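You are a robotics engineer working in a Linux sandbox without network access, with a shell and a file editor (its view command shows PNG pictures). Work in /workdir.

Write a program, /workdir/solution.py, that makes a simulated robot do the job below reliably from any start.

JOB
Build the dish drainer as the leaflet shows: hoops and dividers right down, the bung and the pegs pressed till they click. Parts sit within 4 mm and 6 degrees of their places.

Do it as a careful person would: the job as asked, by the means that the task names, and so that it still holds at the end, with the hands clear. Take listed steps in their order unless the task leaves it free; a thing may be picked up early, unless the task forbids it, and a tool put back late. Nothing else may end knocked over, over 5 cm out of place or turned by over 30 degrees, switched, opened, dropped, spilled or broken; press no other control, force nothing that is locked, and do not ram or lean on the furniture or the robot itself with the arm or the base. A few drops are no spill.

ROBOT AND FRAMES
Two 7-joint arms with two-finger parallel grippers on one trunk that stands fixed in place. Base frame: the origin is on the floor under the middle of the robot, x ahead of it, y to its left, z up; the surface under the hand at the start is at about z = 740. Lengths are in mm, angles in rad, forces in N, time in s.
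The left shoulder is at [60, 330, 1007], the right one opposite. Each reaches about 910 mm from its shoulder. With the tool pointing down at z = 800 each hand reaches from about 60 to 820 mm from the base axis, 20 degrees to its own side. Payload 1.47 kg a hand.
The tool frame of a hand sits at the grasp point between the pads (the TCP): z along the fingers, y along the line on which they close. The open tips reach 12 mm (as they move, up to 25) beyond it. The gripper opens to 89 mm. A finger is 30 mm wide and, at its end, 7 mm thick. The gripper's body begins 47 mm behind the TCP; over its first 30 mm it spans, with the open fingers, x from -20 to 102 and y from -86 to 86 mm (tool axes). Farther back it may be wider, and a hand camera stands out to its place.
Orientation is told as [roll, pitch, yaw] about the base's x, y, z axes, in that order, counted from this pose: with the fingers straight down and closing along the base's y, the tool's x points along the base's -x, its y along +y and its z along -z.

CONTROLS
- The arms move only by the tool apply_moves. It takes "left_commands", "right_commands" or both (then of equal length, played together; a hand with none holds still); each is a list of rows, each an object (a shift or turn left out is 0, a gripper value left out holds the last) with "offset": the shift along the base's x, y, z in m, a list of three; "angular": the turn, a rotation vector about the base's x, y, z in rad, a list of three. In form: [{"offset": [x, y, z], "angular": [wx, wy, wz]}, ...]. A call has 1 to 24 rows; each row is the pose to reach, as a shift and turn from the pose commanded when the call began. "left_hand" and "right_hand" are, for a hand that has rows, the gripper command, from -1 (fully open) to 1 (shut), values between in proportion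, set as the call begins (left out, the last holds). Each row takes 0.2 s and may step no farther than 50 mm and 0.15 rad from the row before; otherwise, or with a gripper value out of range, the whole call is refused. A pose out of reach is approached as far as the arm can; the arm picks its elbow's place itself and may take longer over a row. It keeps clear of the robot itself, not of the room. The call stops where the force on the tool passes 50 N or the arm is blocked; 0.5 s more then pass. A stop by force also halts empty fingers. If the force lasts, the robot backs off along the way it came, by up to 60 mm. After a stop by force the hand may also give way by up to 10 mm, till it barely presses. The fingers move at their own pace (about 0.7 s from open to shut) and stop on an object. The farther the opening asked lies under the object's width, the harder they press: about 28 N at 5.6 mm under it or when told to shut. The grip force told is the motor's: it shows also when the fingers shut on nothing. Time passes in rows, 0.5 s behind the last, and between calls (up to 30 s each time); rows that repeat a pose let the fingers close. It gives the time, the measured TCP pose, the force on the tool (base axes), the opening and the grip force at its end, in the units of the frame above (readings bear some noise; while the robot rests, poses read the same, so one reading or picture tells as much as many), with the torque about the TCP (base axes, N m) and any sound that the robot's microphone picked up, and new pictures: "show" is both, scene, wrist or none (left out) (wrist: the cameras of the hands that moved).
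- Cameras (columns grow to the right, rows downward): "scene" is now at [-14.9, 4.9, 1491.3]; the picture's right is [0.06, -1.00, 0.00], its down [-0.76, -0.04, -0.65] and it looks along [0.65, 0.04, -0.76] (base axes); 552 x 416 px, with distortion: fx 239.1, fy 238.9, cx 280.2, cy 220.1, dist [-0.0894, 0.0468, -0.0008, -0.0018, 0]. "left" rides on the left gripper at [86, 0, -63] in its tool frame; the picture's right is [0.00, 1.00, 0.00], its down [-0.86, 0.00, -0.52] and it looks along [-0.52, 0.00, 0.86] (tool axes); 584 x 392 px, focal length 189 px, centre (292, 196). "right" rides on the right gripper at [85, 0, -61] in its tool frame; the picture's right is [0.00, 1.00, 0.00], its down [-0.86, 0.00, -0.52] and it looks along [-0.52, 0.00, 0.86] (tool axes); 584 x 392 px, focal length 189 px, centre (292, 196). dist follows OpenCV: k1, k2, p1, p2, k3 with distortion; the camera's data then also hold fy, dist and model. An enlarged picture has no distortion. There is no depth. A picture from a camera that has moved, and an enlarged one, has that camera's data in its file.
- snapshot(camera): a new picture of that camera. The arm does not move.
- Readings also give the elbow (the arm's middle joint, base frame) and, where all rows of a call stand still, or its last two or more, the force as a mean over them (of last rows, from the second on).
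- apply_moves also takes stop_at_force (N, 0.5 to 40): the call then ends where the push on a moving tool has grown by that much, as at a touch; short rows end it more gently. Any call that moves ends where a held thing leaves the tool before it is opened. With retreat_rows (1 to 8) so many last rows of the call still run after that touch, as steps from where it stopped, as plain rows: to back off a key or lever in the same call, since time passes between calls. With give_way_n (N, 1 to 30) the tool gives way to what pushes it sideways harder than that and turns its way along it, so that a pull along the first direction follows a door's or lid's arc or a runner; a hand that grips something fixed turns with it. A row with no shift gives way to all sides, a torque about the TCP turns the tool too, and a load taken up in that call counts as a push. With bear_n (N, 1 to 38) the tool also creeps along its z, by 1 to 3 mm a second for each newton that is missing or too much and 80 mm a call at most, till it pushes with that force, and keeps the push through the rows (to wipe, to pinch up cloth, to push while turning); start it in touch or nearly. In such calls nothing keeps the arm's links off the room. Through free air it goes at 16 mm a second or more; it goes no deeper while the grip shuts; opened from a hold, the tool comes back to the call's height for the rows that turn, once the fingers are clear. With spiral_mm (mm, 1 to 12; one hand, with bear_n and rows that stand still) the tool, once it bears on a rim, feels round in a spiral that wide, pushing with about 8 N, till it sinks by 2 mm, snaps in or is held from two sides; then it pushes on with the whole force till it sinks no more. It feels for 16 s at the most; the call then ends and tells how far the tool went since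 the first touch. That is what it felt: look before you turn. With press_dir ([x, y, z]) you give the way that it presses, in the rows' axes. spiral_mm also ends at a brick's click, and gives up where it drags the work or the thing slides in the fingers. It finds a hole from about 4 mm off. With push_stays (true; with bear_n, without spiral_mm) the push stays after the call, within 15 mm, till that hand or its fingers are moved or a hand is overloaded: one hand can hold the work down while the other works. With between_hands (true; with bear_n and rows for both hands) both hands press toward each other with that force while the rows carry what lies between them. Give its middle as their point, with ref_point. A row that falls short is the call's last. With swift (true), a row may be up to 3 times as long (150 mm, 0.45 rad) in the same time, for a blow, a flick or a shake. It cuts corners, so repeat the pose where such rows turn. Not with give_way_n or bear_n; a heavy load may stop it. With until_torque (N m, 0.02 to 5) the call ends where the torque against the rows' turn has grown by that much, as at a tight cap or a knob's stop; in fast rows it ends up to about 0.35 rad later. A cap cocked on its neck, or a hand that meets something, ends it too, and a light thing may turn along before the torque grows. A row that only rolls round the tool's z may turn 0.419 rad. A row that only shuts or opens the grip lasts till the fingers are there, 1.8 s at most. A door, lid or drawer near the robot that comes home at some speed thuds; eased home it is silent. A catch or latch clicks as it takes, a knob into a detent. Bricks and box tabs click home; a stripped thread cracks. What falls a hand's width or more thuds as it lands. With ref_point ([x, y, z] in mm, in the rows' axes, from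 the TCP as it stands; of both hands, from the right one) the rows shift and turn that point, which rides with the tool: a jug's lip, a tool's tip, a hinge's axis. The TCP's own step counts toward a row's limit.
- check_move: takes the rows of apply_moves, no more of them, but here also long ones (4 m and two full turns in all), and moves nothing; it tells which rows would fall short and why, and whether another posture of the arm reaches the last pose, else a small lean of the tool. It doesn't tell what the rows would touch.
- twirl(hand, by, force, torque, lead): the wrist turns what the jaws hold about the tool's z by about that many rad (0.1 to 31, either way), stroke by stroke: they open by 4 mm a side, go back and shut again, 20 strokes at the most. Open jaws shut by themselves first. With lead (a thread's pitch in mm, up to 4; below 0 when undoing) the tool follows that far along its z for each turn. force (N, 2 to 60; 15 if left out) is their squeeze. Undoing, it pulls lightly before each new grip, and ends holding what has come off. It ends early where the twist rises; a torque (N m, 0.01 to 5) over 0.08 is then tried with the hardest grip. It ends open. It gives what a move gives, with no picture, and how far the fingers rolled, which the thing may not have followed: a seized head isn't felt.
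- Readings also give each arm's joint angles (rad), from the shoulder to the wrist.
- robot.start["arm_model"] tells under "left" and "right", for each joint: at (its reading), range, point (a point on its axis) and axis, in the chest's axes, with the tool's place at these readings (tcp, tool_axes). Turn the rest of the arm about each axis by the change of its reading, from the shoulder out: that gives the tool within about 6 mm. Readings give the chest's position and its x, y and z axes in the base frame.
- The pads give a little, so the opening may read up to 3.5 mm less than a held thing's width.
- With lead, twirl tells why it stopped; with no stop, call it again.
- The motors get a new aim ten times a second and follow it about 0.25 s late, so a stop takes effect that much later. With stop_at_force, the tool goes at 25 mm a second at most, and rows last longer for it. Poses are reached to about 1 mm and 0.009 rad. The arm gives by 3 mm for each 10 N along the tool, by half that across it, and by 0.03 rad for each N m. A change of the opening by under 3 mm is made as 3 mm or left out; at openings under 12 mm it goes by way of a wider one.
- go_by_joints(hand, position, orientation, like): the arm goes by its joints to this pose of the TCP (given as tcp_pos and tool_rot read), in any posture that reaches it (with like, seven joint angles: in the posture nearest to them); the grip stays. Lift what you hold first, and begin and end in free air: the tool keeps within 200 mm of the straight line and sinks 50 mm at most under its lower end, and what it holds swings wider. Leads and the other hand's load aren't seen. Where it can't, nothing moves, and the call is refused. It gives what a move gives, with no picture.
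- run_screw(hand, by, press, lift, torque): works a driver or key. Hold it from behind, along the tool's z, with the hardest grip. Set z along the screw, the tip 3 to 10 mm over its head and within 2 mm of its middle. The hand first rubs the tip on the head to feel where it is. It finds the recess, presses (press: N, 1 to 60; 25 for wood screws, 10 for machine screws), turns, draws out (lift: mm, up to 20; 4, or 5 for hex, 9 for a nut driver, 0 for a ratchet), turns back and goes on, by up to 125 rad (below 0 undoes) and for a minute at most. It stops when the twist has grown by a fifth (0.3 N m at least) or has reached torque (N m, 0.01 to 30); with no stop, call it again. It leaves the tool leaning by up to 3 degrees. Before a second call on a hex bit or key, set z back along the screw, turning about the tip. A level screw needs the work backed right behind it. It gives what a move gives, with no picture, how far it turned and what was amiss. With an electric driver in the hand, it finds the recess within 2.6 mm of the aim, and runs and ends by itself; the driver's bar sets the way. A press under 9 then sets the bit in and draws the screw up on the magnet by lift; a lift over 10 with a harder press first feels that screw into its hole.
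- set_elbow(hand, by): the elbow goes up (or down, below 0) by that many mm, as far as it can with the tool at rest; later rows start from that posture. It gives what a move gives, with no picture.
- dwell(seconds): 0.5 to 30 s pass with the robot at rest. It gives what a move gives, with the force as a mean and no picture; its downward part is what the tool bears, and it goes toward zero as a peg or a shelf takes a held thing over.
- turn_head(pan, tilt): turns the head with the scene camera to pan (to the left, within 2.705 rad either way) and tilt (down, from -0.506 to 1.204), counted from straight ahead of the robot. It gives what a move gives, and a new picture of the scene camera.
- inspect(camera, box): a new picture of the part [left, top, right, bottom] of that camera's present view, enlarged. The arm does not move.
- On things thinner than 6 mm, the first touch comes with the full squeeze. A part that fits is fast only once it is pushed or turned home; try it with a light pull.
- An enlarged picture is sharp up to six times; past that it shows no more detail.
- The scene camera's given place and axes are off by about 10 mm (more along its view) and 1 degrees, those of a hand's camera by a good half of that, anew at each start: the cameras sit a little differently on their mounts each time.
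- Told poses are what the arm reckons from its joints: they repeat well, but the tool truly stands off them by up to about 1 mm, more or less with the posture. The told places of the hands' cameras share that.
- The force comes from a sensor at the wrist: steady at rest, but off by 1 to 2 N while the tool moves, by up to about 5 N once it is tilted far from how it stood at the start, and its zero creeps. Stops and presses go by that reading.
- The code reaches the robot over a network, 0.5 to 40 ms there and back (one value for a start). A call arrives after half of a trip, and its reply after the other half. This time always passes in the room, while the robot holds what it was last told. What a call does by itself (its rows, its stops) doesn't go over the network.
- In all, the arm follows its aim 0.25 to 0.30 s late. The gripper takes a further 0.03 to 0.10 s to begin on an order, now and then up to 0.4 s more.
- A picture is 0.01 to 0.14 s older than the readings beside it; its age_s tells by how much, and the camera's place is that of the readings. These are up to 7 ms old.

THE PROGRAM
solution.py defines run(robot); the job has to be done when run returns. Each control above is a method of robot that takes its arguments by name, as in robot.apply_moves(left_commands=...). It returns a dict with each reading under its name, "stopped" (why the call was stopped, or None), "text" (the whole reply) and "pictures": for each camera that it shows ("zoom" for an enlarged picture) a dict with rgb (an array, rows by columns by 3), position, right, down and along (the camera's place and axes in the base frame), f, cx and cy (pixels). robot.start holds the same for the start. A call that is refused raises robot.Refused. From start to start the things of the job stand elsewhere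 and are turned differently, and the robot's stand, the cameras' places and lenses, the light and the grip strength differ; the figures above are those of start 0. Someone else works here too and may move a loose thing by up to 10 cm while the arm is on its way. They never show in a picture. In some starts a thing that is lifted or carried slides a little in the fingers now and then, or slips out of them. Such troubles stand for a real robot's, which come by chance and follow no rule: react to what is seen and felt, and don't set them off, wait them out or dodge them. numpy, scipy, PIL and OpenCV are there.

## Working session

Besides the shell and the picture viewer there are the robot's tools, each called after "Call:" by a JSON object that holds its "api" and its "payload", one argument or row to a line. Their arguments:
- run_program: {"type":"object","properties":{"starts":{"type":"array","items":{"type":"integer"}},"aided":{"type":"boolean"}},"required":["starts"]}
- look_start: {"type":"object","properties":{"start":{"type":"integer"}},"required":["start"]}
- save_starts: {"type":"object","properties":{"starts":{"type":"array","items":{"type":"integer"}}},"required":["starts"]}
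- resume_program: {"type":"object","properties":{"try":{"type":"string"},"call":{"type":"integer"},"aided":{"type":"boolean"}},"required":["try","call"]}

Start 0 reads:
time_s: 0.0
left_tcp_pos: [376.2, 108.6, 1087.2]
left_tool_rot: [0.0, 0.0, 0.0]
left_wrist_force: [0.0, 0.0, 0.0]
left_wrist_torque: [0.0, 0.0, 0.0]
left_finger_gap: 89.0
left_gripper_force: 0.0
left_joint angles: [1.054, -0.337, -0.365, 2.011, -0.119, 1.449, -2.417]
left_elbow: [51.0, 382.9, 1300.1]
right_tcp_pos: [436.9, -154.1, 1054.4]
right_tool_rot: [0.0, -0.002, 0.0]
right_wrist_force: [0.0, 0.0, 0.0]
right_wrist_torque: [0.0, 0.0, 0.0]
right_finger_gap: 89.0
right_gripper_force: 0.1
right_joint angles: [1.504, -0.384, -0.897, 2.011, -0.304, 1.386, -2.44]
right_elbow: [95.8, -412.0, 1291.1]
chest position: [-0.0, 0.0, 1007.1]
chest axes: [[1.0, 0.0004, 0.0], [-0.0004, 1.0, 0.0], [0.0, 0.0, 1.0]]
head pan, tilt: [0.058, 0.864]
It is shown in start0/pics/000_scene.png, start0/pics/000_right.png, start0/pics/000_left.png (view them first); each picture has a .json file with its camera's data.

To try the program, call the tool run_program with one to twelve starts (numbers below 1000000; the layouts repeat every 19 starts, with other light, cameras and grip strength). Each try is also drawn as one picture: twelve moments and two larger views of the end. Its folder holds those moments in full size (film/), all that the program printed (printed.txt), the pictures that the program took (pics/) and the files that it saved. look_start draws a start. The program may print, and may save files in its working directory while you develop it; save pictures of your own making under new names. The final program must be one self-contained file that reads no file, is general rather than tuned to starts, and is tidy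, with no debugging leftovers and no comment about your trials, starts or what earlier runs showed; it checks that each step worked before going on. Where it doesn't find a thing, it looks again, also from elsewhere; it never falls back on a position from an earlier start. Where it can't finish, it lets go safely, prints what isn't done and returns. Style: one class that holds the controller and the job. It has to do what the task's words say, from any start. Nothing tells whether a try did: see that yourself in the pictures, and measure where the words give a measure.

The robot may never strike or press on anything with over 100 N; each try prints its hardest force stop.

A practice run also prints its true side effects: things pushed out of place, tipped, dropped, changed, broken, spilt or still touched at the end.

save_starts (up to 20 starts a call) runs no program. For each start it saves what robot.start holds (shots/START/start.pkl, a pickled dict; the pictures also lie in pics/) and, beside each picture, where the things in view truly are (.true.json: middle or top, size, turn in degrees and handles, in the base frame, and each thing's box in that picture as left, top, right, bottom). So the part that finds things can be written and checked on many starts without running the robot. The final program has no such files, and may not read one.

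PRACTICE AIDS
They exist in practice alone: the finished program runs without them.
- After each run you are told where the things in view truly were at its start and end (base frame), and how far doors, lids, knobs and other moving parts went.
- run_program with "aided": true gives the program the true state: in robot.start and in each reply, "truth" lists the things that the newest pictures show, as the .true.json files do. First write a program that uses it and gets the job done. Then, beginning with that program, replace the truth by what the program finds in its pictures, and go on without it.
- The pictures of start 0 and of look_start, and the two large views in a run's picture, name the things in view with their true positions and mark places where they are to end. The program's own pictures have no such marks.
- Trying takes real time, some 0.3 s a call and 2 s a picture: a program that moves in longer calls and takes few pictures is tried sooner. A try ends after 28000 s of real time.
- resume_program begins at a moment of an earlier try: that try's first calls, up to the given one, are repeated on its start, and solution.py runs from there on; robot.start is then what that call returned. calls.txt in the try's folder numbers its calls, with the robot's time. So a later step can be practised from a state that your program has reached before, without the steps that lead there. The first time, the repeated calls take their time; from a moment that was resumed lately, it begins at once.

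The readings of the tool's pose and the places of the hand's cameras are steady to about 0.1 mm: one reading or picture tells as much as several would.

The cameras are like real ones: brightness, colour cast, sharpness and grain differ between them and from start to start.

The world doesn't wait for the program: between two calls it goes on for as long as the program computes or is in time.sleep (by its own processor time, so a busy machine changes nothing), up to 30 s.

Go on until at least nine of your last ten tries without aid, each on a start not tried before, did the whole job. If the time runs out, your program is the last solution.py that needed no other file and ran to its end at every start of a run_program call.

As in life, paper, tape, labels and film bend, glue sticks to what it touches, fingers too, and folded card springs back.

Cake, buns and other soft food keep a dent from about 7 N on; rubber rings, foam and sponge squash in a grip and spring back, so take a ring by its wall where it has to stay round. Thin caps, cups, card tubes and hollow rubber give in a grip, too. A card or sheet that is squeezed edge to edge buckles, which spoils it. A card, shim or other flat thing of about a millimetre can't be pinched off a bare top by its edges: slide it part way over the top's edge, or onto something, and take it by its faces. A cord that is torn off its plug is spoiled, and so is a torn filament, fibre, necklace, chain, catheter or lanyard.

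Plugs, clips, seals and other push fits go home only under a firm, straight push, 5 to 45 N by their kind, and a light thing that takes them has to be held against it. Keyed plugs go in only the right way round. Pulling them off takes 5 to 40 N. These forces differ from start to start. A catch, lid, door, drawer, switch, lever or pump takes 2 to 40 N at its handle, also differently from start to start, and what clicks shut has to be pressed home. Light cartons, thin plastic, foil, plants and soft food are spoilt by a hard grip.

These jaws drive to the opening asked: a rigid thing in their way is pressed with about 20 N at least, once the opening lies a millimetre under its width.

```bash
cd /workdir; ls -laR . | head -50; cat start0/pics/*.json; nproc; free -g; python3 -c "import cv2, scipy, numpy; print(cv2.__version__, scipy.__version__, numpy.__version__)"
```

```text
.:
total 16
drwxr-xr-x  4 agent agent 4096 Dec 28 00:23 .
drwxr-xr-x 22 root  root  4096 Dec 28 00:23 ..
drwxr-xr-x  2 agent agent 4096 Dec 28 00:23 pics
drwxr-xr-x  3 agent agent 4096 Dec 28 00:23 start0

./pics:
total 8
drwxr-xr-x 2 agent agent 4096 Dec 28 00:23 .
drwxr-xr-x 4 agent agent 4096 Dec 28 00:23 ..

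./start0:
total 12
drwxr-xr-x 3 agent agent 4096 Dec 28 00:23 .
drwxr-xr-x 4 agent agent 4096 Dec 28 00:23 ..
drwxr-xr-x 2 agent agent 4096 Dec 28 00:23 pics

./start0/pics:
total 980
drwxr-xr-x 2 agent agent   4096 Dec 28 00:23 .
drwxr-xr-x 3 agent agent   4096 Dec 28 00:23 ..
-rw-r--r-- 1 agent agent    194 Jan  1  1970 000_left.json
-rw-r--r-- 1 agent agent 301671 Jan  1  1970 000_left.png
-rw-r--r-- 1 agent agent    192 Jan  1  1970 000_right.json
-rw-r--r-- 1 agent agent 310392 Jan  1  1970 000_right.png
-rw-r--r-- 1 agent agent    273 Jan  1  1970 000_scene.json
-rw-r--r-- 1 agent agent 368309 Jan  1  1970 000_scene.png
{"position": [289.8, 108.4, 1151.6], "right": [0.0002, 1.0, -0.0009], "down": [0.8551, 0.0002, 0.5185], "along": [0.5185, -0.0009, -0.8551], "f": 189.2, "cx": 292.0, "cy": 196.0, "age_s": 0.045}{"position": [351.6, -154.2, 1114.4], "right": [0.001, 1.0, -0.0006], "down": [0.854, -0.0006, 0.5203], "along": [0.5203, -0.001, -0.854], "f": 189.2, "cx": 292.0, "cy": 196.0, "age_s": 0.044}{"position": [-14.9, 4.9, 1491.3], "right": [0.0573, -0.9984, 0.0], "down": [-0.7592, -0.0436, -0.6494], "along": [0.6484, 0.0372, -0.7604], "f": 239.1, "cx": 280.2, "cy": 220.1, "fy": 238.9, "dist": [-0.0894, 0.0468, -0.0008, -0.0018, 0], "model": "radial", "age_s": 0.03}2
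               total        used        free      shared  buff/cache   available
Mem:               3           0           3           0           0           3
Swap:              0           0           0
4.12.0 1.16.1 2.3.5
```

View /workdir/start0/pics/000_scene.png

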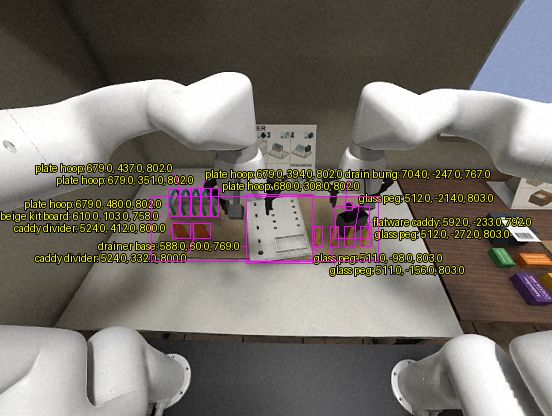

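View /workdir/start0/pics/000_right.png

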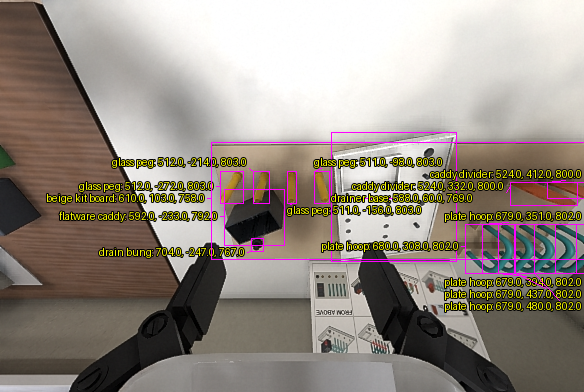

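View /workdir/start0/pics/000_left.png

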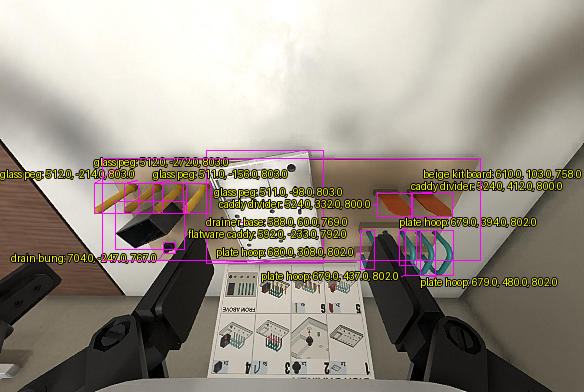

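Call:
{"api": "save_starts", "payload": {
  "starts": [0,1,2,3,4,5,6,7,8,9,10,11,12,13,14,15,16,17,18]
}}

```text
shots/0: start.pkl, pics/000_scene.true.json, pics/000_right.true.json, pics/000_left.true.json
shots/1: start.pkl, pics/000_scene.true.json, pics/000_right.true.json, pics/000_left.true.json
shots/2: start.pkl, pics/000_scene.true.json, pics/000_right.true.json, pics/000_left.true.json
shots/3: start.pkl, pics/000_scene.true.json, pics/000_right.true.json, pics/000_left.true.json
shots/4: start.pkl, pics/000_scene.true.json, pics/000_right.true.json, pics/000_left.true.json
shots/5: start.pkl, pics/000_scene.true.json, pics/000_right.true.json, pics/000_left.true.json
shots/6: start.pkl, pics/000_scene.true.json, pics/000_right.true.json, pics/000_left.true.json
shots/7: start.pkl, pics/000_scene.true.json, pics/000_right.true.json, pics/000_left.true.json
shots/8: start.pkl, pics/000_scene.true.json, pics/000_right.true.json, pics/000_left.true.json
shots/9: start.pkl, pics/000_scene.true.json, pics/000_right.true.json, pics/000_left.true.json
shots/10: start.pkl, pics/000_scene.true.json, pics/000_right.true.json, pics/000_left.true.json
shots/11: start.pkl, pics/000_scene.true.json, pics/000_right.true.json, pics/000_left.true.json
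shots/12: start.pkl, pics/000_scene.true.json, pics/000_right.true.json, pics/000_left.true.json
shots/13: start.pkl, pics/000_scene.true.json, pics/000_right.true.json, pics/000_left.true.json
shots/14: start.pkl, pics/000_scene.true.json, pics/000_right.true.json, pics/000_left.true.json
shots/15: start.pkl, pics/000_scene.true.json, pics/000_right.true.json, pics/000_left.true.json
shots/16: start.pkl, pics/000_scene.true.json, pics/000_right.true.json, pics/000_left.true.json
shots/17: start.pkl, pics/000_scene.true.json, pics/000_right.true.json, pics/000_left.true.json
shots/18: start.pkl, pics/000_scene.true.json, pics/000_right.true.json, pics/000_left.true.json
```

Call:
{"api": "look_start", "payload": {
  "start": 1
}}

```text
time_s: 0.0
left_tcp_pos: [444.0, 129.2, 1009.0]
left_tool_rot: [0.0, 0.0, 0.0]
left_wrist_force: [0.0, 0.0, 0.0]
left_wrist_torque: [0.0, 0.0, 0.0]
left_finger_gap: 88.8
left_gripper_force: 0.1
left_joint angles: [0.806, -0.152, -0.304, 2.075, -0.049, 1.211, -2.62]
left_elbow: [74.9, 336.9, 1304.0]
right_tcp_pos: [344.2, -612.1, 1094.8]
right_tool_rot: [0.0, 0.0, 0.0]
right_wrist_force: [0.0, 0.0, 0.0]
right_wrist_torque: [0.0, 0.0, 0.0]
right_finger_gap: 88.8
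right_gripper_force: 0.0
right_joint angles: [-0.942, -0.264, 0.136, 1.946, 0.035, 1.457, 2.327]
right_elbow: [51.2, -304.9, 1302.9]
chest position: [-0.0, 0.0, 1007.0]
chest axes: [[1.0, 0.0004, 0.0], [-0.0004, 1.0, 0.0], [0.0, 0.0, 1.0]]
head pan, tilt: [-0.103, 0.731]
pictures: runs/002_start1/pics/000_scene.png, runs/002_start1/pics/000_right.png, runs/002_start1/pics/000_left.png
```

```bash
cd /workdir; ls shots/0 shots/0/pics; cat shots/0/pics/000_scene.true.json; echo; python3 -c "
import pickle
d=pickle.load(open('shots/0/start.pkl','rb'))
for k,v in d.items():
    if k!='pictures': print(k, repr(v))
for k,v in d['pictures'].items(): print(k, {a:(b if a!='rgb' else b.shape) for a,b in v.items()})
"
```

```text
shots/0:
pics
start.pkl

shots/0/pics:
000_left.json
000_left.png
000_left.true.json
000_right.json
000_right.png
000_right.true.json
000_scene.json
000_scene.png
000_scene.true.json
{"time_s": 0.0, "things": [{"name": "drainer base", "centre": [588.0, 60.0, 769.0], "size": [300.0, 220.0, 35.0], "yaw": -170.0, "tilt": 0, "foot_top_z": [752.0, 787.0], "box": [246, 194, 312, 263]}, {"name": "plate hoop", "centre": [680.0, 308.0, 802.0], "size": [12.0, 105.0, 99.0], "yaw": -90.0, "tilt": 0, "foot_top_z": [752.0, 851.0], "box": [210, 188, 218, 216]}, {"name": "plate hoop", "centre": [679.0, 351.0, 802.0], "size": [12.0, 105.0, 99.0], "yaw": -90.0, "tilt": 0, "foot_top_z": [752.0, 851.0], "box": [200, 188, 211, 216]}, {"name": "plate hoop", "centre": [679.0, 394.0, 802.0], "size": [12.0, 105.0, 99.0], "yaw": -90.0, "tilt": 0, "foot_top_z": [752.0, 851.0], "box": [190, 188, 201, 216]}, {"name": "plate hoop", "centre": [679.0, 437.0, 802.0], "size": [12.0, 105.0, 99.0], "yaw": -90.0, "tilt": 0, "foot_top_z": [752.0, 851.0], "box": [179, 189, 191, 216]}, {"name":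 "plate hoop", "centre": [679.0, 480.0, 802.0], "size": [12.0, 105.0, 99.0], "yaw": -90.0, "tilt": 0, "foot_top_z": [752.0, 851.0], "box": [168, 189, 180, 216]}, {"name": "flatware caddy", "centre": [592.0, -233.0, 792.0], "size": [55.0, 105.0, 80.0], "yaw": 26.0, "tilt": 0, "foot_top_z": [752.0, 832.0], "box": [335, 206, 369, 238]}, {"name": "caddy divider", "centre": [524.0, 332.0, 800.0], "size": [47.0, 4.0, 96.0], "yaw": -90.0, "tilt": 0, "foot_top_z": [752.0, 848.0], "box": [193, 223, 210, 238]}, {"name": "caddy divider", "centre": [524.0, 412.0, 800.0], "size": [47.0, 4.0, 96.0], "yaw": -90.0, "tilt": 0, "foot_top_z": [752.0, 848.0], "box": [172, 223, 190, 238]}, {"name": "glass peg", "centre": [511.0, -98.0, 803.0], "size": [20.0, 20.0, 103.0], "yaw": -90.0, "tilt": 0, "foot_top_z": [752.0, 855.0], "box": [314, 226, 322, 247]}, {"name": "glass peg", "centre": [511.0, -156.0, 803.0], "size": [20.0, 20.0, 103.0], "yaw": -90.0, "tilt": 0, "foot_top_z": [752.0, 855.0], "box": [330, 226, 338, 247]}, {"name": "glass peg", "centre": [512.0, -214.0, 803.0], "size": [20.0, 20.0, 103.0], "yaw": -90.0, "tilt": 0, "foot_top_z": [752.0, 855.0], "box": [344, 226, 355, 246]}, {"name": "glass peg", "centre": [512.0, -272.0, 803.0], "size": [20.0, 20.0, 103.0], "yaw": -90.0, "tilt": 0, "foot_top_z": [752.0, 855.0], "box": [360, 226, 371, 246]}, {"name": "drain bung", "centre": [704.0, -247.0, 767.0], "size": [30.0, 30.0, 30.0], "yaw": 45.0, "tilt": 0, "foot_top_z": [752.0, 782.0], "box": [345, 202, 352, 210]}, {"name": "beige kit board", "centre": [610.0, 103.0, 758.0], "size": [840.0, 330.0, 36.0], "yaw": -90.0, "tilt": 0, "foot_top_z": [740.0, 776.0], "box": [151, 196, 378, 261]}]}
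stopped None
text 'time_s: 0.0\nleft_tcp_pos: [376.2, 108.6, 1087.2]\nleft_tool_rot: [0.0, 0.0, 0.0]\nleft_wrist_force: [0.0, 0.0, 0.0]\nleft_wrist_torque: [0.0, 0.0, 0.0]\nleft_finger_gap: 89.0\nleft_gripper_force: 0.0\nleft_joint angles: [1.054, -0.337, -0.365, 2.011, -0.119, 1.449, -2.417]\nleft_elbow: [51.0, 382.9, 1300.1]\nright_tcp_pos: [436.9, -154.1, 1054.4]\nright_tool_rot: [0.0, -0.002, 0.0]\nright_wrist_force: [0.0, 0.0, 0.0]\nright_wrist_torque: [0.0, 0.0, 0.0]\nright_finger_gap: 89.0\nright_gripper_force: 0.1\nright_joint angles: [1.504, -0.384, -0.897, 2.011, -0.304, 1.386, -2.44]\nright_elbow: [95.8, -412.0, 1291.1]\nchest position: [-0.0, 0.0, 1007.1]\nchest axes: [[1.0, 0.0004, 0.0], [-0.0004, 1.0, 0.0], [0.0, 0.0, 1.0]]\nhead pan, tilt: [0.058, 0.864]'
time_s 0.0
left_tcp_pos [376.2, 108.6, 1087.2]
left_tool_rot [0.0, 0.0, 0.0]
left_wrist_force [0.0, 0.0, 0.0]
left_wrist_torque [0.0, 0.0, 0.0]
left_finger_gap 89.0
left_gripper_force 0.0
left_joint angles [1.054, -0.337, -0.365, 2.011, -0.119, 1.449, -2.417]
left_elbow [51.0, 382.9, 1300.1]
right_tcp_pos [436.9, -154.1, 1054.4]
right_tool_rot [0.0, -0.002, 0.0]
right_wrist_force [0.0, 0.0, 0.0]
right_wrist_torque [0.0, 0.0, 0.0]
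right_finger_gap 89.0
right_gripper_force 0.1
right_joint angles [1.504, -0.384, -0.897, 2.011, -0.304, 1.386, -2.44]
right_elbow [95.8, -412.0, 1291.1]
chest position [-0.0, 0.0, 1007.1]
chest axes [[1.0, 0.0004, 0.0], [-0.0004, 1.0, 0.0], [0.0, 0.0, 1.0]]
head pan, tilt [0.058, 0.864]
arm_model {'left': {'at': [1.05435, -0.33685, -0.36425, 2.01062, -0.11903, 1.44793, -2.41798], 'range': [[-3.05433, 3.05433], [-2.02458, 2.05949], [-3.05433, 3.05433], [-0.05236, 3.15905], [-3.05433, 3.05433], [-1.65806, 3.10669], [-3.05433, 3.05433]], 'point': [[60.0, 330.0, 0.0], [60.0, 330.0, 0.0], [12.2, 414.2, 276.5], [51.3, 383.2, 292.7], [319.2, 158.8, 327.2], [319.2, 158.8, 327.2], [376.2, 108.5, 230.2]], 'axis': [[0.0, 0.0, -1.0], [0.8696, 0.4938, 0.0], [0.1632, -0.2875, -0.9438], [0.6465, 0.7537, -0.1178], [-0.7438, 0.6571, 0.1223], [0.6621, 0.7494, 0.0], [-0.0003, 0.0002, 1.0]], 'slides': [False, False, False, False, False, False, False], 'tcp': [376.2, 108.4, 80.4], 'tool_axes': [[-1.0, 0.0, -0.0003], [0.0, 1.0, -0.0002], [0.0003, -0.0002, -1.0]]}, 'right': {'at': [1.50395, -0.38345, -0.89658, 2.01027, -0.30334, 1.38509, -2.43927], 'range': [[-3.05433, 3.05433], [-2.02458, 2.05949], [-3.05433, 3.05433], [-0.05236, 3.15905], [-3.05433, 3.05433], [-1.65806, 3.10669], [-3.05433, 3.05433]], 'point': [[60.0, -330.0, 0.0], [60.0, -330.0, 0.0], [52.7, -439.4, 271.7], [95.6, -411.8, 284.0], [378.1, -203.4, 294.0], [378.1, -203.4, 294.0], [436.3, -154.3, 197.1]], 'axis': [[0.0, 0.0, 1.0], [-0.9978, 0.0668, 0.0], [-0.025, -0.3733, 0.9274], [-0.5745, 0.7645, 0.2923], [0.751, 0.6344, -0.1833], [-0.6455, 0.7638, -0.0014], [0.002, -0.0002, -1.0]], 'slides': [False, False, False, False, False, False, False], 'tcp': [436.6, -154.4, 47.3], 'tool_axes': [[-1.0, 0.0006, -0.002], [0.0006, 1.0, -0.0002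], [0.002, -0.0002, -1.0]]}}
scene {'position': array([ -14.9,    4.9, 1491.3]), 'right': array([ 0.0573, -0.9984,  0.    ]), 'down': array([-0.7592, -0.0436, -0.6494]), 'along': array([ 0.6484,  0.0372, -0.7604]), 'f': 239.1, 'cx': 280.2, 'cy': 220.1, 'fy': 238.9, 'dist': array([-0.0894,  0.0468, -0.0008, -0.0018,  0.    ]), 'model': 'radial', 'age_s': 0.03, 'rgb': (416, 552, 3)}
right {'position': array([ 351.6, -154.2, 1114.4]), 'right': array([ 1.e-03,  1.e+00, -6.e-04]), 'down': array([ 8.540e-01, -6.000e-04,  5.203e-01]), 'along': array([ 0.5203, -0.001 , -0.854 ]), 'f': 189.2, 'cx': 292.0, 'cy': 196.0, 'age_s': 0.044, 'rgb': (392, 584, 3)}
left {'position': array([ 289.8,  108.4, 1151.6]), 'right': array([ 2.e-04,  1.e+00, -9.e-04]), 'down': array([8.551e-01, 2.000e-04, 5.185e-01]), 'along': array([ 0.5185, -0.0009, -0.8551]), 'f': 189.2, 'cx': 292.0, 'cy': 196.0, 'age_s': 0.045, 'rgb': (392, 584, 3)}
```

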